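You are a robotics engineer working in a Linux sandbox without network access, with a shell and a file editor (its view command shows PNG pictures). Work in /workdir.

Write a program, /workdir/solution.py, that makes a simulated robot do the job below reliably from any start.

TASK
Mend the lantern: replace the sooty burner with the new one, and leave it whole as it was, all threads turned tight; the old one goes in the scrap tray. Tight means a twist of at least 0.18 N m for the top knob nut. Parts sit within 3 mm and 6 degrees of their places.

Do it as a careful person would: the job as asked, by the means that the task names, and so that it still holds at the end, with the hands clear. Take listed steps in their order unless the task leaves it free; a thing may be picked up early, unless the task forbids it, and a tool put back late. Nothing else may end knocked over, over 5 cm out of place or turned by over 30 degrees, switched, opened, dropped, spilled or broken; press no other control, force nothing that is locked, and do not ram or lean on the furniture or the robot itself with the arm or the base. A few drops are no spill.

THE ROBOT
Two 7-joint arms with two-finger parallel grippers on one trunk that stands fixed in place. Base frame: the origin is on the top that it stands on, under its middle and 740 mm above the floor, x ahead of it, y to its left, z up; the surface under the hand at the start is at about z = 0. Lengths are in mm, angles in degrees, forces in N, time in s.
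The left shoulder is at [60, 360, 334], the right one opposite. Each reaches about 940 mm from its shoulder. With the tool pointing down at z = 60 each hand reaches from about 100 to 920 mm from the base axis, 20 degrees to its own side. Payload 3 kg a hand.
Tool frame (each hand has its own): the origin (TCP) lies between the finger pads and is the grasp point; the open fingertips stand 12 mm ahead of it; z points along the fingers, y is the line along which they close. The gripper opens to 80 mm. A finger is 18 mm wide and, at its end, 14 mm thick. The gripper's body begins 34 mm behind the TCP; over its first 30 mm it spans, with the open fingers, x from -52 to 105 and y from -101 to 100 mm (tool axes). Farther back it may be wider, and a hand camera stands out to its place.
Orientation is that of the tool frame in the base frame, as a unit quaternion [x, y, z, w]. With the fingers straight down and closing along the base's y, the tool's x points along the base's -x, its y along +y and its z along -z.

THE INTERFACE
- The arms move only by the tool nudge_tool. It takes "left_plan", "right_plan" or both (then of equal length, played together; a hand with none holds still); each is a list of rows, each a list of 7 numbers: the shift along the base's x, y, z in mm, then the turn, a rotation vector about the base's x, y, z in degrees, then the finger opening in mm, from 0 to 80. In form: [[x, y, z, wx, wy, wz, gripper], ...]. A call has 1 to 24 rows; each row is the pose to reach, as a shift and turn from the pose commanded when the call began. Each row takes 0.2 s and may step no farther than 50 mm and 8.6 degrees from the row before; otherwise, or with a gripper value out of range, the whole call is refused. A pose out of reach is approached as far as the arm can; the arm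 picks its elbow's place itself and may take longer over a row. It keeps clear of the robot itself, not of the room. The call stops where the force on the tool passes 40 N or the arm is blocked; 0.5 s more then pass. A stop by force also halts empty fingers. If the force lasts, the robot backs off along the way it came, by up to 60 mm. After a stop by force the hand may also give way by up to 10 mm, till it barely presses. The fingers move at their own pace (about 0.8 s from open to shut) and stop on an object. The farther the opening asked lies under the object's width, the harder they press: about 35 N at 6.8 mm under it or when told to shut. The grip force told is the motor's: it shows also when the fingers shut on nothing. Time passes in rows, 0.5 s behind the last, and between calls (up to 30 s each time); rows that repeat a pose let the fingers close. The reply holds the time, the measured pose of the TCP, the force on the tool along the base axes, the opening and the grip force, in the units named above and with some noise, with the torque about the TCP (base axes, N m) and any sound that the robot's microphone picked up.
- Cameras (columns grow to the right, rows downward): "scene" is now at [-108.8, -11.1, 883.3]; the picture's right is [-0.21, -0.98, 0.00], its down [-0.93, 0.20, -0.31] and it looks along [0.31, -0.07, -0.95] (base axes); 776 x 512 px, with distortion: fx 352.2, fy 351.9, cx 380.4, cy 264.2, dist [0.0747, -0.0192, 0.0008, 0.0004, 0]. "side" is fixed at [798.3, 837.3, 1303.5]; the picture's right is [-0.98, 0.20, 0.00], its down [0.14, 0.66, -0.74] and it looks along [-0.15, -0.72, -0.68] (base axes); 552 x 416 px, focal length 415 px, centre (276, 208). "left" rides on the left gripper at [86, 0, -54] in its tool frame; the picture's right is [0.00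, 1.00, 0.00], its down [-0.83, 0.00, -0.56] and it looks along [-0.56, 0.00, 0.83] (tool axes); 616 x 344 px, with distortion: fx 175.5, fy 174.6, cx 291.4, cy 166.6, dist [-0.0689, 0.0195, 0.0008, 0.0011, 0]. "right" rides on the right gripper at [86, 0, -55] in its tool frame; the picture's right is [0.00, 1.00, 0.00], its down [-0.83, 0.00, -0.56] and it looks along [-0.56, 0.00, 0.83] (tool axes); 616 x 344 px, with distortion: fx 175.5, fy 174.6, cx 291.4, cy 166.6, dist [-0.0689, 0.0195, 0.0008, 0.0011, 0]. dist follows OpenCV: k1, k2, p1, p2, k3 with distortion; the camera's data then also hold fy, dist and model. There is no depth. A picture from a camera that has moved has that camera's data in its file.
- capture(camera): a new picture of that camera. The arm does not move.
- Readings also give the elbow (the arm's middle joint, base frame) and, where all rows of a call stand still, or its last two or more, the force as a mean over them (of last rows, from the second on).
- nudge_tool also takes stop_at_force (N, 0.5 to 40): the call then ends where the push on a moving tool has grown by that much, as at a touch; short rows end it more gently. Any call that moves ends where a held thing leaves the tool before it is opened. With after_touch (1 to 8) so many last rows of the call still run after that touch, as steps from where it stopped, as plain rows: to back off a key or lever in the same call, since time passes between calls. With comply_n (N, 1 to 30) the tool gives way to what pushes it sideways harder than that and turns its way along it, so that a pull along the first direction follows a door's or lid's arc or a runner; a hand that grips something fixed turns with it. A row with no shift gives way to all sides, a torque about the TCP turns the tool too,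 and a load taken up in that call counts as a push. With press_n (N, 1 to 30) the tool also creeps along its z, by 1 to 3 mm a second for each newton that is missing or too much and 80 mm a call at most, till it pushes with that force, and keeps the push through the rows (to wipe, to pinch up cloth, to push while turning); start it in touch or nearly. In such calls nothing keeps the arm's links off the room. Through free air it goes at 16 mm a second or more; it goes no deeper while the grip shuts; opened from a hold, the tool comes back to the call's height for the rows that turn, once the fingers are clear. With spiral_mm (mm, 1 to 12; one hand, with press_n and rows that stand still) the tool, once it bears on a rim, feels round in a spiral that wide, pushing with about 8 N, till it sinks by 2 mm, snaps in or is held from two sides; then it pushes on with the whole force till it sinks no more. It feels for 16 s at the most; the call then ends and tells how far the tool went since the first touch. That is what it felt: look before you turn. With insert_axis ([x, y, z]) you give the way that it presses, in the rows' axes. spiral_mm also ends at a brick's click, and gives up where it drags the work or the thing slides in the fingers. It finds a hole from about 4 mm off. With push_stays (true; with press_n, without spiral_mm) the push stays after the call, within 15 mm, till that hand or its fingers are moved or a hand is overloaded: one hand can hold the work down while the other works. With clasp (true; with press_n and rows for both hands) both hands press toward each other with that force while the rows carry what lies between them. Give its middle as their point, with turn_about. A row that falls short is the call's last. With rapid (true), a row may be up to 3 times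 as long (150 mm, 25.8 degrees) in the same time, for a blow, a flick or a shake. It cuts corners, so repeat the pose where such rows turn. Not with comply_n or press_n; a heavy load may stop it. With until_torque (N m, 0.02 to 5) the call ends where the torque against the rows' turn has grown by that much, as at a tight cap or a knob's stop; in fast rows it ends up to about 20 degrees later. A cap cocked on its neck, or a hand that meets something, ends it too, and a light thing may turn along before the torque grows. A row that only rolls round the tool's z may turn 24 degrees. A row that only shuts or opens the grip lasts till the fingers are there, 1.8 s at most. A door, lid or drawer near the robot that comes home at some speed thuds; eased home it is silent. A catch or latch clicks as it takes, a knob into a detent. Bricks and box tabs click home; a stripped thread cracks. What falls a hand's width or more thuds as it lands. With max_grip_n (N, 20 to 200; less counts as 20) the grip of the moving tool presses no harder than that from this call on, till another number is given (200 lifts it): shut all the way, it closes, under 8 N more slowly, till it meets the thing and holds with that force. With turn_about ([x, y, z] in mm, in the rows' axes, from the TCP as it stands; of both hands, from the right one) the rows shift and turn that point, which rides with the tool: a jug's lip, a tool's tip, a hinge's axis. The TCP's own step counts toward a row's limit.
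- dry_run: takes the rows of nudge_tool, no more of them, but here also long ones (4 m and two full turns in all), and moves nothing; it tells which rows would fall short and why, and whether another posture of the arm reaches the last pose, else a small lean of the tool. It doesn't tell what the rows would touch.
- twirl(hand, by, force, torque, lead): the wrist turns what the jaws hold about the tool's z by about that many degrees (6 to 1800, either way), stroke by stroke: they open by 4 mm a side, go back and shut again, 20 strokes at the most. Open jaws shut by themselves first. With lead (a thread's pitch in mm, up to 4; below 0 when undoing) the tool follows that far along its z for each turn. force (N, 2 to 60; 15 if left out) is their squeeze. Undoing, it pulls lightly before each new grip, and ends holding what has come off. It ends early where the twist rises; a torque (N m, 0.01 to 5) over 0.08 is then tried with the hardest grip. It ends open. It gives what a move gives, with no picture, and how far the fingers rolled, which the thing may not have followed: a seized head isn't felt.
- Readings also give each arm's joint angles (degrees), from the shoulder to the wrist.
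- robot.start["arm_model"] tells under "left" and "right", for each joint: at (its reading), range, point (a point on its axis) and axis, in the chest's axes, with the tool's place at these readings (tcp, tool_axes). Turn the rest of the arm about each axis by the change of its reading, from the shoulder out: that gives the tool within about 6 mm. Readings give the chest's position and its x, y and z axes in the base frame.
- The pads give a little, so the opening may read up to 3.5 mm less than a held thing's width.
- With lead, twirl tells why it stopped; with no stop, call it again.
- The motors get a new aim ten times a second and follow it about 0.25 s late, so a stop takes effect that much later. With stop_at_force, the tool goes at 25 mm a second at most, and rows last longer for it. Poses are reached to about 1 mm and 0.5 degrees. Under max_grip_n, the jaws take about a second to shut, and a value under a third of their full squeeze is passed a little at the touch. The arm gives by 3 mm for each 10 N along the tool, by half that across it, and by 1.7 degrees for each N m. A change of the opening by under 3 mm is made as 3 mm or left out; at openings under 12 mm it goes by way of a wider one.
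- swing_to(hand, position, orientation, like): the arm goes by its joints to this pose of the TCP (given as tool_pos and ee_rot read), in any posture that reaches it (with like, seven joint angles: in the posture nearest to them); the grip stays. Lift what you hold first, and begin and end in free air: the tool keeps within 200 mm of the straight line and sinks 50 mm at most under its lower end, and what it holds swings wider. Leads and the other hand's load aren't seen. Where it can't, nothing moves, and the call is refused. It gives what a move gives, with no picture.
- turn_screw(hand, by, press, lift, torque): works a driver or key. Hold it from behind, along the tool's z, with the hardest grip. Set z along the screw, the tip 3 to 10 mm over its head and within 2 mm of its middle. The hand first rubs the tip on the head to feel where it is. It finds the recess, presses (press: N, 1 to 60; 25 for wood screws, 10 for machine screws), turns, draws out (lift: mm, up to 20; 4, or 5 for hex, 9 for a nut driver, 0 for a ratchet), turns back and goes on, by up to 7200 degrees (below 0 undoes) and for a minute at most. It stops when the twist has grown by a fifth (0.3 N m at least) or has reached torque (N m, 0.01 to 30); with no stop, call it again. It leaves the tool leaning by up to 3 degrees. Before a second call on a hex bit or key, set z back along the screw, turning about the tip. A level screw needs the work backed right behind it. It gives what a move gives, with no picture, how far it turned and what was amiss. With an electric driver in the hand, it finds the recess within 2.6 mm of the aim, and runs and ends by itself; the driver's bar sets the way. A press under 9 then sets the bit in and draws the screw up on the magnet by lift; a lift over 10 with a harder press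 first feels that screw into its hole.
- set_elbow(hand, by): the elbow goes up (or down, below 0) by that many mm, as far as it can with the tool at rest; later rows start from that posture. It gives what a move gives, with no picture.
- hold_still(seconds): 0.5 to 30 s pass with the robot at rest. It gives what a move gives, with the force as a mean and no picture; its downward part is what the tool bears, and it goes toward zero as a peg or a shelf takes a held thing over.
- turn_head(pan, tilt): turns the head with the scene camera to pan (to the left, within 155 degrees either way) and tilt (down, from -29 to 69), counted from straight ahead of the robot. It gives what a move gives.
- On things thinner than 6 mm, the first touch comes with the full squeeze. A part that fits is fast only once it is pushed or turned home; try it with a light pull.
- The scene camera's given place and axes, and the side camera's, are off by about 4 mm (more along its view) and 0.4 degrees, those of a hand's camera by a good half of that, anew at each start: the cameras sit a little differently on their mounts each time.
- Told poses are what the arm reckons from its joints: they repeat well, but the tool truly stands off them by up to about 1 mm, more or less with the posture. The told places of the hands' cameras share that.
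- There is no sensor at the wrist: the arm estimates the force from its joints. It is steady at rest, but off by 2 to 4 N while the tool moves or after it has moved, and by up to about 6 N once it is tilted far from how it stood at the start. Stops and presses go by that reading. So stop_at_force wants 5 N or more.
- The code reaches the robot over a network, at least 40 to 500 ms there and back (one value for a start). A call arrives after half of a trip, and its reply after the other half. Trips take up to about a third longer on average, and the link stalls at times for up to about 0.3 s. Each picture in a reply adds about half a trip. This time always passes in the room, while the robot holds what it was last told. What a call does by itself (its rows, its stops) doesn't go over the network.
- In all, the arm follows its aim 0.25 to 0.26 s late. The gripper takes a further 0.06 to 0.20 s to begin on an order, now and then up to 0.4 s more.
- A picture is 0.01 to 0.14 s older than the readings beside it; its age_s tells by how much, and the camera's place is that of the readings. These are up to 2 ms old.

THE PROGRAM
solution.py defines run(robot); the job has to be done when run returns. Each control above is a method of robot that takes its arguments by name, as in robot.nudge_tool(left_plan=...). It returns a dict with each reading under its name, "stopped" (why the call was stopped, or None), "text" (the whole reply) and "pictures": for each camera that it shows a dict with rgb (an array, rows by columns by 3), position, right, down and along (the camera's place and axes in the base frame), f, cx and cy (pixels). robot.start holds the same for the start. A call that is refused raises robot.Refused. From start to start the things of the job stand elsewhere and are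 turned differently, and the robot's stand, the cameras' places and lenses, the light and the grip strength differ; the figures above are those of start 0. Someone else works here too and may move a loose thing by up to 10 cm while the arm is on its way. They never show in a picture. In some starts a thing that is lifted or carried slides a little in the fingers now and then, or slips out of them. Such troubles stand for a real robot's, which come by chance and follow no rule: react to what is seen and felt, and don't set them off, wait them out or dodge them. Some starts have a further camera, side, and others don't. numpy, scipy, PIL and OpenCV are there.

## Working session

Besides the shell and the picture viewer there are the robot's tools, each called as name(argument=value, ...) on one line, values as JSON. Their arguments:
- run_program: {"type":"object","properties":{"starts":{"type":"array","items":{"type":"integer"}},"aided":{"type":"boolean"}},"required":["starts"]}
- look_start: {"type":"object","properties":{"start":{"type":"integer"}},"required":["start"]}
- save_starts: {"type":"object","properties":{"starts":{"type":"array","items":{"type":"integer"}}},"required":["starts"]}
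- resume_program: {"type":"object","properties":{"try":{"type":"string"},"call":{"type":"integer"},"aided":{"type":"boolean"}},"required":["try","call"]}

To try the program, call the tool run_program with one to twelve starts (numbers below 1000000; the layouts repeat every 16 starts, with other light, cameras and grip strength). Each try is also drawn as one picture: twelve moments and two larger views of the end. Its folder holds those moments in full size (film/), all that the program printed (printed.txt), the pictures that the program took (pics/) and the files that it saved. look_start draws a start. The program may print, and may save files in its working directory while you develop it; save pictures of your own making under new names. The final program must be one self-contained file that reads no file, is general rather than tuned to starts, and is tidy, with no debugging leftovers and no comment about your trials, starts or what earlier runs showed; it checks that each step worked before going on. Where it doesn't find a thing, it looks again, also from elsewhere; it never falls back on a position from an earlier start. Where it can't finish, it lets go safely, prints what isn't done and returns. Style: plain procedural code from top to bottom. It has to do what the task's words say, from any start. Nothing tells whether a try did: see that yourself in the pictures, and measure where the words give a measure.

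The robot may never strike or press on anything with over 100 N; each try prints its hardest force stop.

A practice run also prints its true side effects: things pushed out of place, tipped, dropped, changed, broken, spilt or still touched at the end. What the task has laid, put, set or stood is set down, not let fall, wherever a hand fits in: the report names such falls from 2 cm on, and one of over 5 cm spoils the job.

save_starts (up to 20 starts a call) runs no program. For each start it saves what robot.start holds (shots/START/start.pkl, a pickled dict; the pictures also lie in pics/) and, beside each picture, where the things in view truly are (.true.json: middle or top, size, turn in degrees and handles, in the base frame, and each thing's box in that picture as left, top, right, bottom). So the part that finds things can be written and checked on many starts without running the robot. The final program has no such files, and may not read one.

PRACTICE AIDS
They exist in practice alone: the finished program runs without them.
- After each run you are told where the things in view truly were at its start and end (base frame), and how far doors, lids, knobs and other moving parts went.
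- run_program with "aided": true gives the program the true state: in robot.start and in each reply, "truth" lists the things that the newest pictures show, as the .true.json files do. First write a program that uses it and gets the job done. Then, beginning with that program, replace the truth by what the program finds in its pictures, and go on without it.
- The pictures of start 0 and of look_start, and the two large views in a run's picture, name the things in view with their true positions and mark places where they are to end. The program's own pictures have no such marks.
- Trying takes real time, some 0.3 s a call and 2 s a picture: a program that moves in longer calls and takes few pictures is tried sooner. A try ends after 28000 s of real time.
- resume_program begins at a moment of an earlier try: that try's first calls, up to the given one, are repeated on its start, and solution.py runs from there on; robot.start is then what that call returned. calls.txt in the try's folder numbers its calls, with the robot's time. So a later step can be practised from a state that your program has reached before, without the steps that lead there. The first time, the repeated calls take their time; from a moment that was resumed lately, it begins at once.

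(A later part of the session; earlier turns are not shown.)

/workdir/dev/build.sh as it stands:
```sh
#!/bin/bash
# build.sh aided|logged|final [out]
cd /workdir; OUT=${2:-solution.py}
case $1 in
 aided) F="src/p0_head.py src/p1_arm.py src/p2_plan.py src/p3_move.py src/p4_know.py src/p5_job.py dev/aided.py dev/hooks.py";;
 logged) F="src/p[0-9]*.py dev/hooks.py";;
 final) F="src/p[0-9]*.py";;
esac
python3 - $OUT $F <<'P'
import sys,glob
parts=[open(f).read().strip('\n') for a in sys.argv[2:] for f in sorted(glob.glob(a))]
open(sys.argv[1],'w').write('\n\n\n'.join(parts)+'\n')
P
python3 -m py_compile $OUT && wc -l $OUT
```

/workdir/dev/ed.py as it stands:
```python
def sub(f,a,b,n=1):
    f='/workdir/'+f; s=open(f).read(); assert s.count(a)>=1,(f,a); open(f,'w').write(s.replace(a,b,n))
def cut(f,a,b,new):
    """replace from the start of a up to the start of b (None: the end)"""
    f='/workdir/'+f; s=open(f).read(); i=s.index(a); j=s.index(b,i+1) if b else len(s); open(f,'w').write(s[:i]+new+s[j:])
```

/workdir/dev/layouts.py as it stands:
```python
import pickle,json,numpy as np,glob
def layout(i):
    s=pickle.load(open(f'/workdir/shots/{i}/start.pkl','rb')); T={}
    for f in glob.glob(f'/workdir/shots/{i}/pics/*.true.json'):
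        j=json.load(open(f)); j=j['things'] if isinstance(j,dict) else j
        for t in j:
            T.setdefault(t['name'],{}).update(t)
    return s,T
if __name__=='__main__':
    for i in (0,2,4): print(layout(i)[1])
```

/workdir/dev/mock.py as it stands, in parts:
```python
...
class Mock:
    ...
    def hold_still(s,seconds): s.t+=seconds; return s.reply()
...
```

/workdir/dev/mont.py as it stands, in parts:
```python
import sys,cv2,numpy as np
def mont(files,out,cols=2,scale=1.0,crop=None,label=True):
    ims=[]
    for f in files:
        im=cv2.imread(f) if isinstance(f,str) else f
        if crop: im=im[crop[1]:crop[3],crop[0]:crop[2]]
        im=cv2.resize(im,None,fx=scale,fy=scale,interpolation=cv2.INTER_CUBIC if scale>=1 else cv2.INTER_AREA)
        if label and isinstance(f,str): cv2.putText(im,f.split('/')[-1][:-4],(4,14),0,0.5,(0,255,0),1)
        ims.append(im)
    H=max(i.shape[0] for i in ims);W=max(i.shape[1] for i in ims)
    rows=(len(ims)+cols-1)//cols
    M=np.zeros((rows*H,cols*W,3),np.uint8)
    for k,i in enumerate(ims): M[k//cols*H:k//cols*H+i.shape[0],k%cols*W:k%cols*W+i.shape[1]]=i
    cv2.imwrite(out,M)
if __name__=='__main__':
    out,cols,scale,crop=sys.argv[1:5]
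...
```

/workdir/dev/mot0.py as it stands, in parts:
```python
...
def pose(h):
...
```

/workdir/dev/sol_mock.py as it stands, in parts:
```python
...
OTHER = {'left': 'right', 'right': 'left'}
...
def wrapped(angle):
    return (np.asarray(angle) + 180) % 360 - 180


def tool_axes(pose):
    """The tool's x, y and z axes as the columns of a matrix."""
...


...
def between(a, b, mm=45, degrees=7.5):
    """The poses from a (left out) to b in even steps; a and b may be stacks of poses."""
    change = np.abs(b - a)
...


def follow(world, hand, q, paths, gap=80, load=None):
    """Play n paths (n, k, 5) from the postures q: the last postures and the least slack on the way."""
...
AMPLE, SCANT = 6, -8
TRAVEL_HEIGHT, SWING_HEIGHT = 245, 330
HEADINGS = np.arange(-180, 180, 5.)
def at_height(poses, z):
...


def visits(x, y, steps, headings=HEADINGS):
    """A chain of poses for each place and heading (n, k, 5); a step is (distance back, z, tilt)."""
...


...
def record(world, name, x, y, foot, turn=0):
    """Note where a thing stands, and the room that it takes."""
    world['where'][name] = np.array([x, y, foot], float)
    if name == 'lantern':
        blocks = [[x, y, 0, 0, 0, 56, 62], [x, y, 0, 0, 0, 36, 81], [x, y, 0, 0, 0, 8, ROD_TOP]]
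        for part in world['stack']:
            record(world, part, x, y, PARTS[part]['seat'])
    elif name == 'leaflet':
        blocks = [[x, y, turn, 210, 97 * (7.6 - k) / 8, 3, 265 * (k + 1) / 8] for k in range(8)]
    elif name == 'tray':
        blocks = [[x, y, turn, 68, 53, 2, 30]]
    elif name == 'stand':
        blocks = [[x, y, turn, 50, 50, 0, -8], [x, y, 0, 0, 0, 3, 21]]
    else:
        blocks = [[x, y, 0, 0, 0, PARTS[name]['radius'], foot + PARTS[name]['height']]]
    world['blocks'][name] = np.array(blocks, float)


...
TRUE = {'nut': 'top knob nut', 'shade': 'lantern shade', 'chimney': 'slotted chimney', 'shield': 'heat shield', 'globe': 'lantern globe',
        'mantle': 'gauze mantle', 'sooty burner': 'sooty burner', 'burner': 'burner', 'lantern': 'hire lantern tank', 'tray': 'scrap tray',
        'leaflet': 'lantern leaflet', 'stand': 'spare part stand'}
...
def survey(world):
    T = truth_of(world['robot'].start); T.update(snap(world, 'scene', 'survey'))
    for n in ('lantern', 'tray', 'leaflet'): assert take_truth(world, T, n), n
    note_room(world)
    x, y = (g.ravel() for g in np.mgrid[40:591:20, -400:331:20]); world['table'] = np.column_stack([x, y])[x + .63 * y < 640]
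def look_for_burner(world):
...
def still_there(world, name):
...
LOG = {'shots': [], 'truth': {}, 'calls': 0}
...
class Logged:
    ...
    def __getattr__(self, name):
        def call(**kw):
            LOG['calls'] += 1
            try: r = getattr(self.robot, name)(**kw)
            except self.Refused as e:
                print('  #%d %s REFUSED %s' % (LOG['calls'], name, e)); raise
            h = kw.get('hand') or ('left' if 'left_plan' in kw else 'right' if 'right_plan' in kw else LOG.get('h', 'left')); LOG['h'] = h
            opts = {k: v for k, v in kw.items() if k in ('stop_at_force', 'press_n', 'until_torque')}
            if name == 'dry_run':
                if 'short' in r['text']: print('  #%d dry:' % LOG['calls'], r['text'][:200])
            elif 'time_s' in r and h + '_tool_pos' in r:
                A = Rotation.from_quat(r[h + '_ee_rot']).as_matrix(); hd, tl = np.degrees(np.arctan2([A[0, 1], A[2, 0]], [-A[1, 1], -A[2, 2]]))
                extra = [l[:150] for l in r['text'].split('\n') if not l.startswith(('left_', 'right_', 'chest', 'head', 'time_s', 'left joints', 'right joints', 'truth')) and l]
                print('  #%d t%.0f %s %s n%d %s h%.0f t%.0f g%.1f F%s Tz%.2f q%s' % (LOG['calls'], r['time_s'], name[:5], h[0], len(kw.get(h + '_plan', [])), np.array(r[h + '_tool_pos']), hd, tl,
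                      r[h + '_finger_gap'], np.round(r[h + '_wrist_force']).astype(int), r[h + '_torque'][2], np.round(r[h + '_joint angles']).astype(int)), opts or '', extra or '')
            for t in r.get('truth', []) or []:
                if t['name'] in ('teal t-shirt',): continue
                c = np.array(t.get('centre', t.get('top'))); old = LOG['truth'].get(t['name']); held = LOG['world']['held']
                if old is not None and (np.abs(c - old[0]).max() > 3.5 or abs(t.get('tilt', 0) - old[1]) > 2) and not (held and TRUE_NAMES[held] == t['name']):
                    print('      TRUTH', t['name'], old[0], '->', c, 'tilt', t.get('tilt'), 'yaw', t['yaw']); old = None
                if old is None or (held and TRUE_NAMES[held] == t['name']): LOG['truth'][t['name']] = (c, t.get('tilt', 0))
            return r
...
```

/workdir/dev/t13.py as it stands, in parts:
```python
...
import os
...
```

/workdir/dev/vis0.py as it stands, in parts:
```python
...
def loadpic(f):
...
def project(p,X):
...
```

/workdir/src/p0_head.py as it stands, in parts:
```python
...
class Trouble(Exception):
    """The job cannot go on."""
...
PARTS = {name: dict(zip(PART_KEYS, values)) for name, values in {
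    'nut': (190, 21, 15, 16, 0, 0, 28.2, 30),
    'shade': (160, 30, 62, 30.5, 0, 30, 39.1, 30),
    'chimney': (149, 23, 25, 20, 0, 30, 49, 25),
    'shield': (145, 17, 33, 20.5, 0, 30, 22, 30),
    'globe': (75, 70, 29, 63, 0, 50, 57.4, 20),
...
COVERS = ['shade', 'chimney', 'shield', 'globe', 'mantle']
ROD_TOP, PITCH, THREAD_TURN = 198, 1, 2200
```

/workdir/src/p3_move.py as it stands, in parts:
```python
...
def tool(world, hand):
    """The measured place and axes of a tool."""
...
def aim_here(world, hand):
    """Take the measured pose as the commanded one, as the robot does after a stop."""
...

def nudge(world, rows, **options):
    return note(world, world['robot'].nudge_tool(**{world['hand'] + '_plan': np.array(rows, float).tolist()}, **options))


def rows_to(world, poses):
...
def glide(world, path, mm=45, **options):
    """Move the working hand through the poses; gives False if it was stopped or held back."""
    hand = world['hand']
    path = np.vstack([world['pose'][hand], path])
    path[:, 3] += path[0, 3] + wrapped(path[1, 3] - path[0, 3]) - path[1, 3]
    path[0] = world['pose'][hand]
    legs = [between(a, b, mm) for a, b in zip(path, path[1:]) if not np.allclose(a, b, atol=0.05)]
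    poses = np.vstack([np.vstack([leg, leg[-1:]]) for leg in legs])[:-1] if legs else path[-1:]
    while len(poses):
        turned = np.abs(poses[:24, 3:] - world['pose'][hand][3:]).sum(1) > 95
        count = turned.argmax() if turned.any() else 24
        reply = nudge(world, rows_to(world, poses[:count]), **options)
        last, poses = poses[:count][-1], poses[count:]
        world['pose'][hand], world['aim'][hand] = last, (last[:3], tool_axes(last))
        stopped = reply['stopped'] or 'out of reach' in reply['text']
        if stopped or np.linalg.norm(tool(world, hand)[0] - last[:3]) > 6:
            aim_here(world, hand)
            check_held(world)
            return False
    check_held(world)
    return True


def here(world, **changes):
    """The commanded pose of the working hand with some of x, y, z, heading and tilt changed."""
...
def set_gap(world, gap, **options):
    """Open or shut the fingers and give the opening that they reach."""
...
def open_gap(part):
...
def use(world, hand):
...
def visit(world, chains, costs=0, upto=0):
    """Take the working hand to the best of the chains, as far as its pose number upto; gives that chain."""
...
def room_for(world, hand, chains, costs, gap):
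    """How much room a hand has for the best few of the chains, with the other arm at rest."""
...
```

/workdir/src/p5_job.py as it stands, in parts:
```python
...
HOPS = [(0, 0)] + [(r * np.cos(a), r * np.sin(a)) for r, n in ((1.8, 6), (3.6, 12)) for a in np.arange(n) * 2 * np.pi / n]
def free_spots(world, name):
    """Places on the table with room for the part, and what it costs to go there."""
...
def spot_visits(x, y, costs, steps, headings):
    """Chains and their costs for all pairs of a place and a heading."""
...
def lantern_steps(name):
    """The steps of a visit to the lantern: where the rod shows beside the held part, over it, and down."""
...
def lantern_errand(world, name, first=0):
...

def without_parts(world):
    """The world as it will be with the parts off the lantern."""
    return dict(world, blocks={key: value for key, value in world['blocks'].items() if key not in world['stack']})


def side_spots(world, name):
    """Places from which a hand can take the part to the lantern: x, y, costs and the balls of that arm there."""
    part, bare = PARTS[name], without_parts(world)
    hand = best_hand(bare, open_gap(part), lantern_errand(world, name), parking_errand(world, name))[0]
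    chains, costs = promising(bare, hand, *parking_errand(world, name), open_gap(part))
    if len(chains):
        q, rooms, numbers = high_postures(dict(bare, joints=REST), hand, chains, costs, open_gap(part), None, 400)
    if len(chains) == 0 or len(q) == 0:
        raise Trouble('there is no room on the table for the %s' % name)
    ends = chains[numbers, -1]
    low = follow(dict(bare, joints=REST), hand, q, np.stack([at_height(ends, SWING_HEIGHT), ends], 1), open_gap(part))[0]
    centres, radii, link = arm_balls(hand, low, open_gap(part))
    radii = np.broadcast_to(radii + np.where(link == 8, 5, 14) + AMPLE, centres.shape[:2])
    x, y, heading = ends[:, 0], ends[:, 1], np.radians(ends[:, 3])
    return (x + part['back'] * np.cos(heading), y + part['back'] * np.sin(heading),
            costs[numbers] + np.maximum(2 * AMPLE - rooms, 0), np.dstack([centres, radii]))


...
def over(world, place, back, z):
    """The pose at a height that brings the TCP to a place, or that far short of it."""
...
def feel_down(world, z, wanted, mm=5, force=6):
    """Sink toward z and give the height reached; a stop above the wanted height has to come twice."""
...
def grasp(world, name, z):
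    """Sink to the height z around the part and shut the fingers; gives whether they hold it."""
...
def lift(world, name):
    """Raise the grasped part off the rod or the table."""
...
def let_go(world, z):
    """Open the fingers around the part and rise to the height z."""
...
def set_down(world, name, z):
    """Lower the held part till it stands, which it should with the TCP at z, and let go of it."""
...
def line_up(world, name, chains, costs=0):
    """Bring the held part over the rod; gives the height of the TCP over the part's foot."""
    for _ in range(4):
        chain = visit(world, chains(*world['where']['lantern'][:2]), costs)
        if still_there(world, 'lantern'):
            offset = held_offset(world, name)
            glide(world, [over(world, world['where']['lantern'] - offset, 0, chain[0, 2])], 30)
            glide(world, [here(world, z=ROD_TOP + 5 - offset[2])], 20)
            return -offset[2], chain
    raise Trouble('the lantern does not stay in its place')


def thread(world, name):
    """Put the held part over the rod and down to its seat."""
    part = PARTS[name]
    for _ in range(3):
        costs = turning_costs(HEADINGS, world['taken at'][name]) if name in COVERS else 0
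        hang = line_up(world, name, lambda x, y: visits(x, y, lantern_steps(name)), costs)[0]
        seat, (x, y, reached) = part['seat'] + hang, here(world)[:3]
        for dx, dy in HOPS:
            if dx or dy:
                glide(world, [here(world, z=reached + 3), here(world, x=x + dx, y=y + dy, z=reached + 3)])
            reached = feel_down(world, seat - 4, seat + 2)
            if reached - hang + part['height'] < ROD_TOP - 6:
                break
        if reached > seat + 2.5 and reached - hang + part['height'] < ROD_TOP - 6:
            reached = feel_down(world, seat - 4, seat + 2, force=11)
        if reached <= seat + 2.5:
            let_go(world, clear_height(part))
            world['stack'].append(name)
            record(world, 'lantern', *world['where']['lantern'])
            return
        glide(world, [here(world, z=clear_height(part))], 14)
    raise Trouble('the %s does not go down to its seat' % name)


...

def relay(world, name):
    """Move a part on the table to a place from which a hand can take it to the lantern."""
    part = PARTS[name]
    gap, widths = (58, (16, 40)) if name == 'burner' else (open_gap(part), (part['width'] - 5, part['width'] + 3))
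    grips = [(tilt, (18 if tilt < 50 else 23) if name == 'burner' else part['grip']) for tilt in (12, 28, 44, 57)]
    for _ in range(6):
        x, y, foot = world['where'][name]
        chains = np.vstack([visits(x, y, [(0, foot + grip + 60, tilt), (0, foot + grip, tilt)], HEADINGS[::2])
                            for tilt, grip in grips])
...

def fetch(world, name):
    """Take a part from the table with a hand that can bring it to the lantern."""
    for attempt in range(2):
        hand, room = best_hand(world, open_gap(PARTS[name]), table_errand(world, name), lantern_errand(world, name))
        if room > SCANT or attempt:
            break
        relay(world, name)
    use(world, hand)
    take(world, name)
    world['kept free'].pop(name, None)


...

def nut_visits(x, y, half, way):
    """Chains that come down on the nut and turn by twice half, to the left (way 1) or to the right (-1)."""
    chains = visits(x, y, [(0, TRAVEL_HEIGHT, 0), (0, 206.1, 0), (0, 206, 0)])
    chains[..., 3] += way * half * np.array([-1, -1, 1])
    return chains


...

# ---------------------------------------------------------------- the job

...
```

View /workdir/pics/m.png

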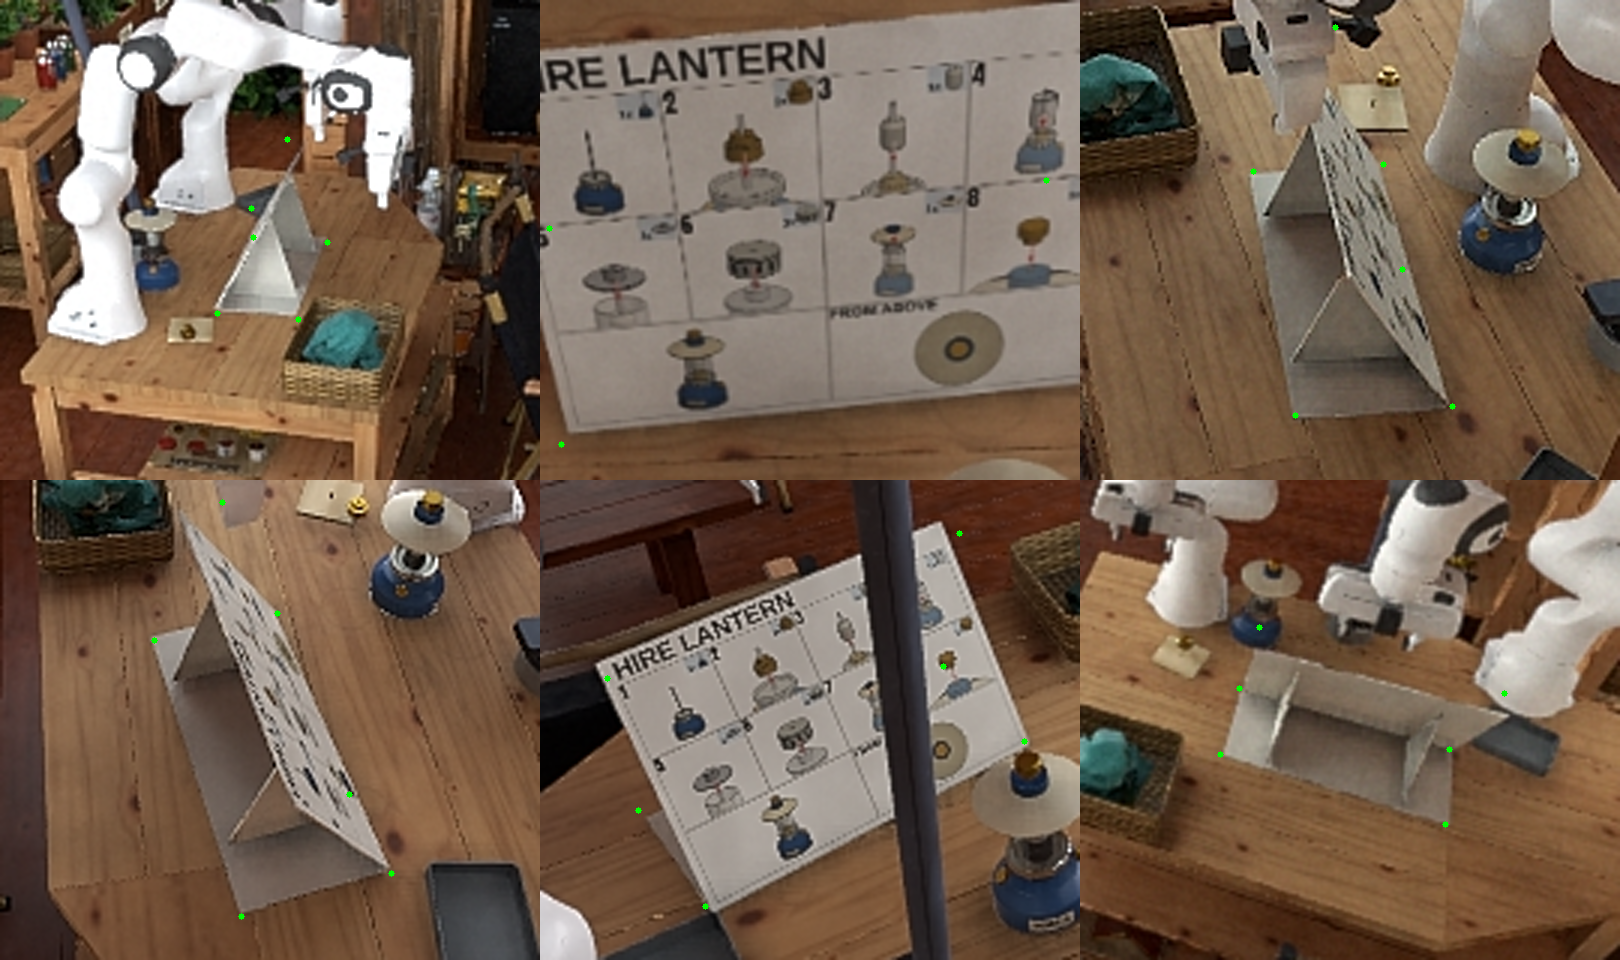

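```bash
cd /workdir/dev; sed -i 's/(0,265)/(.385,265)/' t13.py; python3 t13.py; python3 mont.py ../pics/m.png 1 0.6 - ../pics/m.png; grep -n -i "press\|commanded" ../runs/018_start1/printed.txt | cut -c1-330 | head -8; cat ../runs/021_start1/calls.txt | sed -n 38,42p | cut -c1-300
```

```text
38 64.1 s nudge_tool
39 66.3 s nudge_tool
40 68.5 s nudge_tool
41 71.0 s nudge_tool
42 74.0 s nudge_tool
```

View /workdir/pics/m.png

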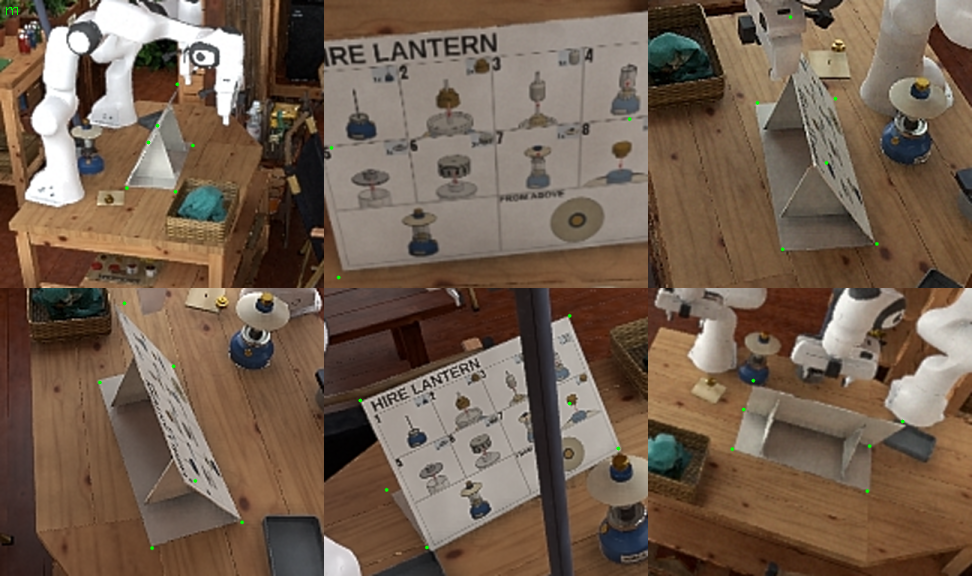

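```bash
cd /workdir/dev; cat > t14.py <<'E'
from vis0 import *
from layouts import layout
import os
from scipy.ndimage import map_coordinates as mc
for cam in ('scene','side'):
  for i in range(16):
    f=f'/workdir/shots/{i}/pics/000_{cam}'
    if not os.path.exists(f+'.png'): continue
    p=loadpic(f); F=layout(i)[1]['lantern leaflet']; a=np.radians(F['yaw']); u=np.array([np.cos(a),np.sin(a),0]); v=np.array([-u[1],u[0],0]); c=np.array([*F['centre'][:2],0])
    g=p['rgb'][:,:,2].astype(float); out=[]
    for z,o0,o1,sg in ((265,0,110,-1),(2,-125,-70,1)):
        o=np.arange(o0,o1,1.); P=c+np.linspace(-190,190,60)[:,None,None]*u+o[None,:,None]*v+[0,0,z]; m=project(p,P)
        prof=np.median(mc(g,[m[...,1],m[...,0]],order=1),0); d=sg*(prof[4:]-prof[:-4]); out.append((o[2+d.argmax()],int(d.max())))
    print(cam,i,[(int(a),b) for a,b in out],end=' | ')
E
python3 t14.py
```

```text
scene 0 [(49, 65), (-98, 52)] | scene 1 [(54, 95), (-95, 64)] | scene 2 [(50, 70), (-98, 70)] | scene 3 [(54, 89), (-97, 58)] | scene 4 [(56, 68), (-90, 57)] | scene 5 [(63, 77), (-90, 62)] | scene 6 [(68, 56), (-84, 58)] | scene 7 [(61, 106), (-92, 63)] | scene 8 [(46, 71), (-100, 50)] | scene 9 [(58, 108), (-93, 65)] | scene 10 [(56, 60), (-96, 50)] | scene 11 [(51, 90), (-99, 58)] | scene 12 [(55, 41), (-93, 49)] | scene 13 [(53, 104), (-98, 67)] | scene 14 [(49, 96), (-102, 55)] | scene 15 [(54, 81), (-95, 91)] | side 0 [(64, 50), (-92, 41)] | side 1 [(58, 71), (-95, 54)] | side 2 [(89, 39), (-91, 3)] | side 3 [(63, 17), (-81, 7)] | side 4 [(47, 15), (-106, 44)] | side 5 [(87, 19), (-74, 23)] | side 6 [(66, 12), (-73, 1)] | side 7 [(60, 98), (-90, 44)] | side 8 [(70, 50), (-87, 24)] | side 9 [(34, 67), (-112, 51)] | side 10 [(63, 5), (-80, 2)] | side 11 [(27, 18), (-103, 6)] | side 12 [(8,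 3), (-93, 18)] | side 13 [(24, 18), (-83, 3)] | side 14 [(66, 3), (-77, 11)] | side 15 [(58, 13), (-107, 2)] | 
```

```bash
cd /workdir
cd dev; python3 - <<'E'
from ed import *
sub('src/p4_know.py',"""        blocks = [[x, y, turn, 210, 97 * (7.6 - k) / 8, 3, 265 * (k + 1) / 8] for k in range(8)]
""","""        k, across = np.arange(8), np.radians(turn + 90)
        near, far = 19 * k - 88, np.maximum(56, 97 - 19 * k)
        blocks = np.column_stack(np.broadcast_arrays(
            x + (near + far) / 2 * np.cos(across), y + (near + far) / 2 * np.sin(across), turn,
            210, (far - near) / 2, 6, 33.5 * (k + 1)))
""")
sub('dev/aided.py',"world['table'] = np.column_stack([x, y])[x + .63 * y < 640]","""a = np.radians(T[TRUE['leaflet']]['yaw']); c = world['where']['leaflet']
    uv = lambda x, y: ((x - c[0]) * np.cos(a) + (y - c[1]) * np.sin(a), (y - c[1]) * np.cos(a) - (x - c[0]) * np.sin(a))
    (u, v), (u0, v0) = uv(x, y), uv(-108, -11); s = (55 - v0) / (v - v0); hidden = (v > 0) & (np.abs(u0 + s * (u - u0)) < 235) & (883 * (1 - s) < 300)
    world['table'] = np.column_stack([x, y])[(x + .63 * y < 640) & ~hidden]""")
sub('dev/hooks.py',"if t['name'] in ('teal t-shirt',): continue","if t['name'] in ('teal t-shirt',): continue\n                if t['name'] == 'scrap tray': t = dict(t, centre=[*t.get('centre', t.get('top'))[:2], 4], tilt=0)")
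sub('dev/hooks.py',"l[:150] for l","l[:110] if 'as much as was asked' not in l or LOG.setdefault('told', LOG['calls']) != LOG['calls'] else l for l")
sub('src/p0_head.py',"'nut': (190, 21, 15, 16,","'nut': (190, 21, 15, 18,")
cut('src/p5_job.py','def relay(','def fetch(','''def pick_anyhow(world, name, goals):
    """Pick a part from the table with the hand and tilt that suit both it and the goals (x, y, costs).

    Gives the steps that put it down again.
    """
    part = PARTS[name]
    gap, widths = (58, (16, 40)) if name == 'burner' else (open_gap(part), (part['width'] - 5, part['width'] + 3))
    for _ in range(6):
        x, y, foot = world['where'][name]
        options = []
        for tilt in (25, 44, 8, 57):
            grip = (18 if tilt < 50 else 23) if name == 'burner' else part['grip']
            source = visits(x, y, [(0, foot + grip + 60, tilt), (0, foot + grip, tilt)])
            steps = [(0, grip + 60, tilt), (0, grip, tilt)]
            for hand in (world['hand'], OTHER[world['hand']]):
                room = min(room_for(world, hand, source, 0, gap), 2 * AMPLE)
                onward = room > 0 and room_for(world, hand, *spot_visits(*goals, steps, HEADINGS[::3]), gap) > 0
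                options.append((room + 10 * onward - len(options) / 4, hand, source, steps))
            if max(option[0] for option in options) > 10 + AMPLE:
                break
        _, hand, source, steps = max(options, key=lambda option: option[0])
        use(world, hand)
        world['gap'][hand], grip = gap, steps[1][1]
        visit(world, source)
        if still_there(world, name):
            x, y, foot = world['where'][name]
            glide(world, [here(world, x=x, y=y), here(world, x=x, y=y, z=foot + grip + 24)], 30)
            if feel_down(world, foot + grip, foot + grip + 4) < foot + grip + 8:
                if widths[0] < set_gap(world, part['width'] - 8, max_grip_n=part['squeeze']) < widths[1]:
                    lift(world, name)
                    return steps
            set_gap(world, gap)
            glide(world, [here(world, z=foot + grip + 60)], 25)
    raise Trouble('the %s could not be grasped' % name)


def relay(world, name):
    """Move a part on the table to a place from which a hand can take it to the lantern."""
    for _ in range(3):
        x, y, costs, balls = side_spots(world, name)
        steps = pick_anyhow(world, name, (x, y, costs))
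        goals = spot_visits(x, y, costs, steps, HEADINGS[::3])
        arrived = room_for(world, world['hand'], *goals, open_gap(PARTS[name])) > 0
        if not arrived:
            free_x, free_y, _ = free_spots(world, name)
            goals = spot_visits(free_x, free_y, np.hypot(free_x - x[0], free_y - y[0]) / 30, steps, HEADINGS[::3])
        spot = visit(world, *goals)[0, :2]
        record(world, name, *spot, 0)
        set_down(world, name, steps[1][1] + (4 if name == 'burner' else 0))
        still_there(world, name)
        if arrived:
            world['kept free'][name] = balls[(np.hypot(x - spot[0], y - spot[1]) + costs / 10).argmin()]
            return
    raise Trouble('the %s could not be brought within reach' % name)


''')
sub('src/p5_job.py',"    part, bare = PARTS[name], without_parts(world)\n","    part, bare = PARTS[name], without(world, world['stack'] + [name])\n")
cut('src/p5_job.py','def without_parts','def side_spots','''def without(world, names):
    """The world as it will be with these things out of the way."""
    return dict(world, blocks={key: value for key, value in world['blocks'].items() if key not in names})


''')
cut('src/p5_job.py','def nut_visits','# ---------------------------------------------------------------- the job','''def nut_visits(world, half, way):
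    """Chains that come down on the nut and turn by twice half, to the left (way 1) or to the right (-1)."""
    chains = visits(*world['where']['lantern'][:2], [(0, TRAVEL_HEIGHT, 0), (0, NUT_GRIP + 0.1, 0), (0, NUT_GRIP, 0)])
    chains[..., 3] += way * half * np.array([-1, -1, 1])
    return chains


def nut_stroke(world):
    """The hand for the nut and half the longest stroke that it has room for."""
    options = []
    for half in (87, 65, 45, 30, 18):
        for hand in (world['hand'], OTHER[world['hand']]):
            options.append((room_for(world, hand, nut_visits(world, half, 1), 0, 40), hand, half))
            if options[-1][0] >= AMPLE + 2:
                return hand, half
    return max(options)[1:]


def stroke(world, angle, degrees=22, **options):
    """Grip the nut and turn it by the angle, in rows of that many degrees; gives how far it turned."""
    hand, part, before = world['hand'], PARTS['nut'], here(world)
    gap = world['gap'][hand] = part['width'] - 8
    poses = between(before, before + [0, 0, PITCH * angle / 360, angle, 0], 45, degrees)[:23]
    reply = nudge(world, np.vstack([[0, 0, 0, 0, 0, 0, gap], rows_to(world, poses)]), max_grip_n=part['squeeze'], **options)
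    after = poses[-1]
    if reply['stopped'] or 'out of reach' in reply['text']:
        aim_here(world, hand)
        after[3] = before[3] + angle / 2 + wrapped(here(world)[3] - before[3] - angle / 2)
    if 'press_n' in options:
        after[2] = tool(world, hand)[0][2] - GIVE * reply[hand + '_wrist_force'][2]
    aim_at(world, after)
    if abs(reply[hand + '_finger_gap'] - part['width']) > 4:
        raise Trouble('the fingers have lost the nut')
    return abs(after[3] - before[3])


def go_back(world, start, z, half, way):
    """Let go of the nut and come to the start of the next stroke, which is planned anew if the elbow has drifted."""
    hand = world['hand']
    eased = here(world, z=tool(world, hand)[0][2])
    held = rows_to(world, eased[None])
    world['gap'][hand], world['held'], start = 40, None, at_height(start, z)
    eased[3] = start[3] + way * half + wrapped(eased[3] - start[3] - way * half)
    nudge(world, np.vstack([held, rows_to(world, np.vstack([eased, between(eased, start, 45, 22)]))]))
    aim_at(world, at_height(start, tool(world, hand)[0][2]))
    if abs(here(world)[2] - z) > 1.5:
        glide(world, [start])
    swept = np.array([[start, start + [0, 0, 0, 2 * half * way, 0]]])
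    if follow(world, hand, world['joints'][hand][None], swept, 40)[1][0] < min(0, world['stroke room'] - 3):
        glide(world, [here(world, z=TRAVEL_HEIGHT)], 25)
        visit(world, nut_visits(world, half, way))
        glide(world, [here(world, x=start[0], y=start[1]), here(world, x=start[0], y=start[1], z=z + 18)], 30)
        feel_down(world, z, z + 1.5)
        return stroke_start(world, half, way)
    return start


def stroke_start(world, half, way):
    """Take the pose as the start of the strokes, and note how much room they have."""
    start = here(world)
    swept = np.array([[start, start + [0, 0, 0, 2 * half * way, 0]]])
    world['stroke room'] = follow(world, world['hand'], world['joints'][world['hand']][None], swept, 40)[1][0]
    return start


def comes_free(world):
    """Pull lightly on the held nut; if the lantern hangs on it, go down again."""
    hand, z = world['hand'], here(world)[2]
    before = world['robot'].hold_still(seconds=0.5)[hand + '_wrist_force'][2]
    free = glide(world, [here(world, z=z + 7)], 2.5, stop_at_force=7)
    if free and world['robot'].hold_still(seconds=0.5)[hand + '_wrist_force'][2] > before - 4:
        return True
    glide(world, [here(world, z=z)], 3)
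    return False


def unscrew(world, half):
    """Undo the nut and lift it off.  The first turn is made under pressure, so that the lantern stays."""
    world['gap'][world['hand']] = 50
    for _ in range(5):
        visit(world, nut_visits(world, half, 1))
        if still_there(world, 'nut'):
            glide(world, [over(world, world['where']['nut'], 0, TRAVEL_HEIGHT)])
            if grasp(world, 'nut', NUT_GRIP):
                break
    else:
        raise Trouble('the nut could not be grasped')
    start, due = stroke_start(world, half, 1), THREAD_TURN + 100
    turned = stroke(world, min(2 * half, 50), 8, press_n=20)
    for _ in range(150):
        if turned >= due - 1:
            if comes_free(world):
                return lift(world, 'nut')
            due += 2 * half
        if due > 2 * THREAD_TURN:
            break
        start = go_back(world, start, NUT_GRIP + min(6, PITCH * turned / 360), half, 1)
        turned += stroke(world, max(10, (due - turned - 0.5) % (2 * half) + 0.5))
    raise Trouble('the nut does not come off')


def seat_nut(world, half):
    """Find the rod's tip with the held nut: where it fits, it sinks lower than beside it."""
    for _ in range(3):
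        hang = line_up(world, 'nut', lambda: nut_visits(world, half, -1))
        x, y = here(world)[:2]
        glide(world, [here(world, x=x + 4)])
        heights = [feel_down(world, ROD_TOP + hang - 7, ROD_TOP + hang + 1.5, 1.5)]
        for dx, dy in HOPS:
            glide(world, [here(world, z=max(heights) + 2), here(world, x=x + dx, y=y + dy, z=max(heights) + 2)])
            heights.append(feel_down(world, ROD_TOP + hang - 7, ROD_TOP + hang + 1.5, 1.5))
            if heights[-1] < max(heights) - 1.2 and heights[-1] > ROD_TOP + hang - 5:
                return
        glide(world, [here(world, z=TRAVEL_HEIGHT)], 14)
    raise Trouble('the nut does not go onto the rod')


def twist(world):
    return world['reply'][world['hand'] + '_torque'][2]


def screw_on(world, half):
    """Run the nut down and tighten it, pressing on it so that the lantern does not turn along."""
    seat_nut(world, half)
    start, turned = stroke_start(world, half, -1), 0
    for _ in range(200):
        if turned < 400:
            turned += stroke(world, -2 * half, press_n=8)
        elif turned < THREAD_TURN - 250 - 2 * half:
            turned += stroke(world, -2 * half)
        else:
            turned += stroke(world, -min(2 * half, 150), 7, press_n=20, until_torque=0.3)
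            if twist(world) > 0.25:
                stroke(world, -6, 3, press_n=20)
                if twist(world) > 0.33:
                    break
        if turned > THREAD_TURN + 1200:
            raise Trouble('the nut does not get tight')
        start = go_back(world, start, NUT_GRIP + max(0, 6 - PITCH * turned / 360), half, -1)
    glide(world, [here(world, z=tool(world, world['hand'])[0][2])])
    world['held'] = 'nut'
    let_go(world, TRAVEL_HEIGHT)
    world['stack'].append('nut')
    record(world, 'lantern', *world['where']['lantern'])


''')
sub('src/p5_job.py',"chains(*world['where']['lantern'][:2]), costs)","chains(), costs)")
sub('src/p5_job.py',"return -offset[2], chain","return -offset[2]")
sub('src/p5_job.py',"lambda x, y: visits(x, y, lantern_steps(name)), costs)[0]","lambda: lantern_errand(world, name)[0], costs)")
sub('src/p0_head.py',"ROD_TOP, PITCH, THREAD_TURN = 198, 1, 2200","ROD_TOP, PITCH, THREAD_TURN = 198, 1, 2200\nNUT_GRIP = PARTS['nut']['seat'] + PARTS['nut']['grip']\nGIVE = 0.3  # how far the arm gives along the tool, in mm for each newton")
sub('src/p3_move.py','''def nudge(''','''def aim_at(world, pose):
    """Note the pose that the working hand has been told."""
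    world['pose'][world['hand']], world['aim'][world['hand']] = pose, (pose[:3], tool_axes(pose))


def nudge(''')
sub('src/p3_move.py',"        world['pose'][hand], world['aim'][hand] = last, (last[:3], tool_axes(last))\n","        aim_at(world, last)\n")
E
cd ..; dev/build.sh aided dev/sol_mock.py; cd dev; export OMP_NUM_THREADS=1; time (python3 mock.py 0 0 1 2 3 4 5 6 7 & python3 mock.py 0 8 9 10 11 12 13 14 15; wait)
```

```text
1175 dev/sol_mock.py
8 t 636 calls 369 swings 26 rests 3 worst (0, 'q4:0', 189) cpu 27 [] 
0 t 828 calls 488 swings 56 rests 5 worst (-4, 'q4:-4', 160) cpu 35 [] 
9 t 600 calls 351 swings 25 rests 3 worst (7, 'room4:7', 182) cpu 26 [] 
1 t 644 calls 365 swings 39 rests 7 worst (-2, 'q4:-2', 196) cpu 25 [] 
10 t 790 calls 476 swings 45 rests 5 worst (-3, 'q4:-3', 240) cpu 30 [] 
2 t 683 calls 406 swings 31 rests 3 worst (1, 'self8-2:1', 22) cpu 24 [] 
11 t 571 calls 339 swings 16 rests 2 worst (0, 'q2:0', 333) cpu 25 [] 
3 t 614 calls 356 swings 32 rests 3 worst (-2, 'self8-2:-2', 21) cpu 30 [] 
12 t 646 calls 364 swings 35 rests 5 worst (3, 'q4:3', 20) cpu 29 [] 
4 t 747 calls 408 swings 56 rests 7 worst (-16, 'mast5z359r22:-16', 294) cpu 37 [] 
13 t 621 calls 352 swings 29 rests 6 worst (5, 'q4:5', 189) cpu 27 [] 
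5 t 709 calls 388 swings 57 rests 9 worst (-8, 'other5-2:-8', 347) cpu 33 [] 
14 t 669 calls 372 swings 39 rests 5 worst (3, 'mast5z462r22:3', 334) cpu 33 [] 
6 t 827 calls 540 swings 19 rests 3 worst (4, 'leaflet8:4', 347) cpu 29 [] 
15 t 691 calls 387 swings 52 rests 3 worst (3, 'q4:3', 15) cpu 38 [] 
7 t 621 calls 353 swings 30 rests 6 worst (0, 'q4:0', 182) cpu 31 [] 
real	4m4.439s
user	7m24.467s
sys	0m28.058s
```

```bash
cd /workdir; dev/build.sh aided
```

```text
1175 solution.py
```

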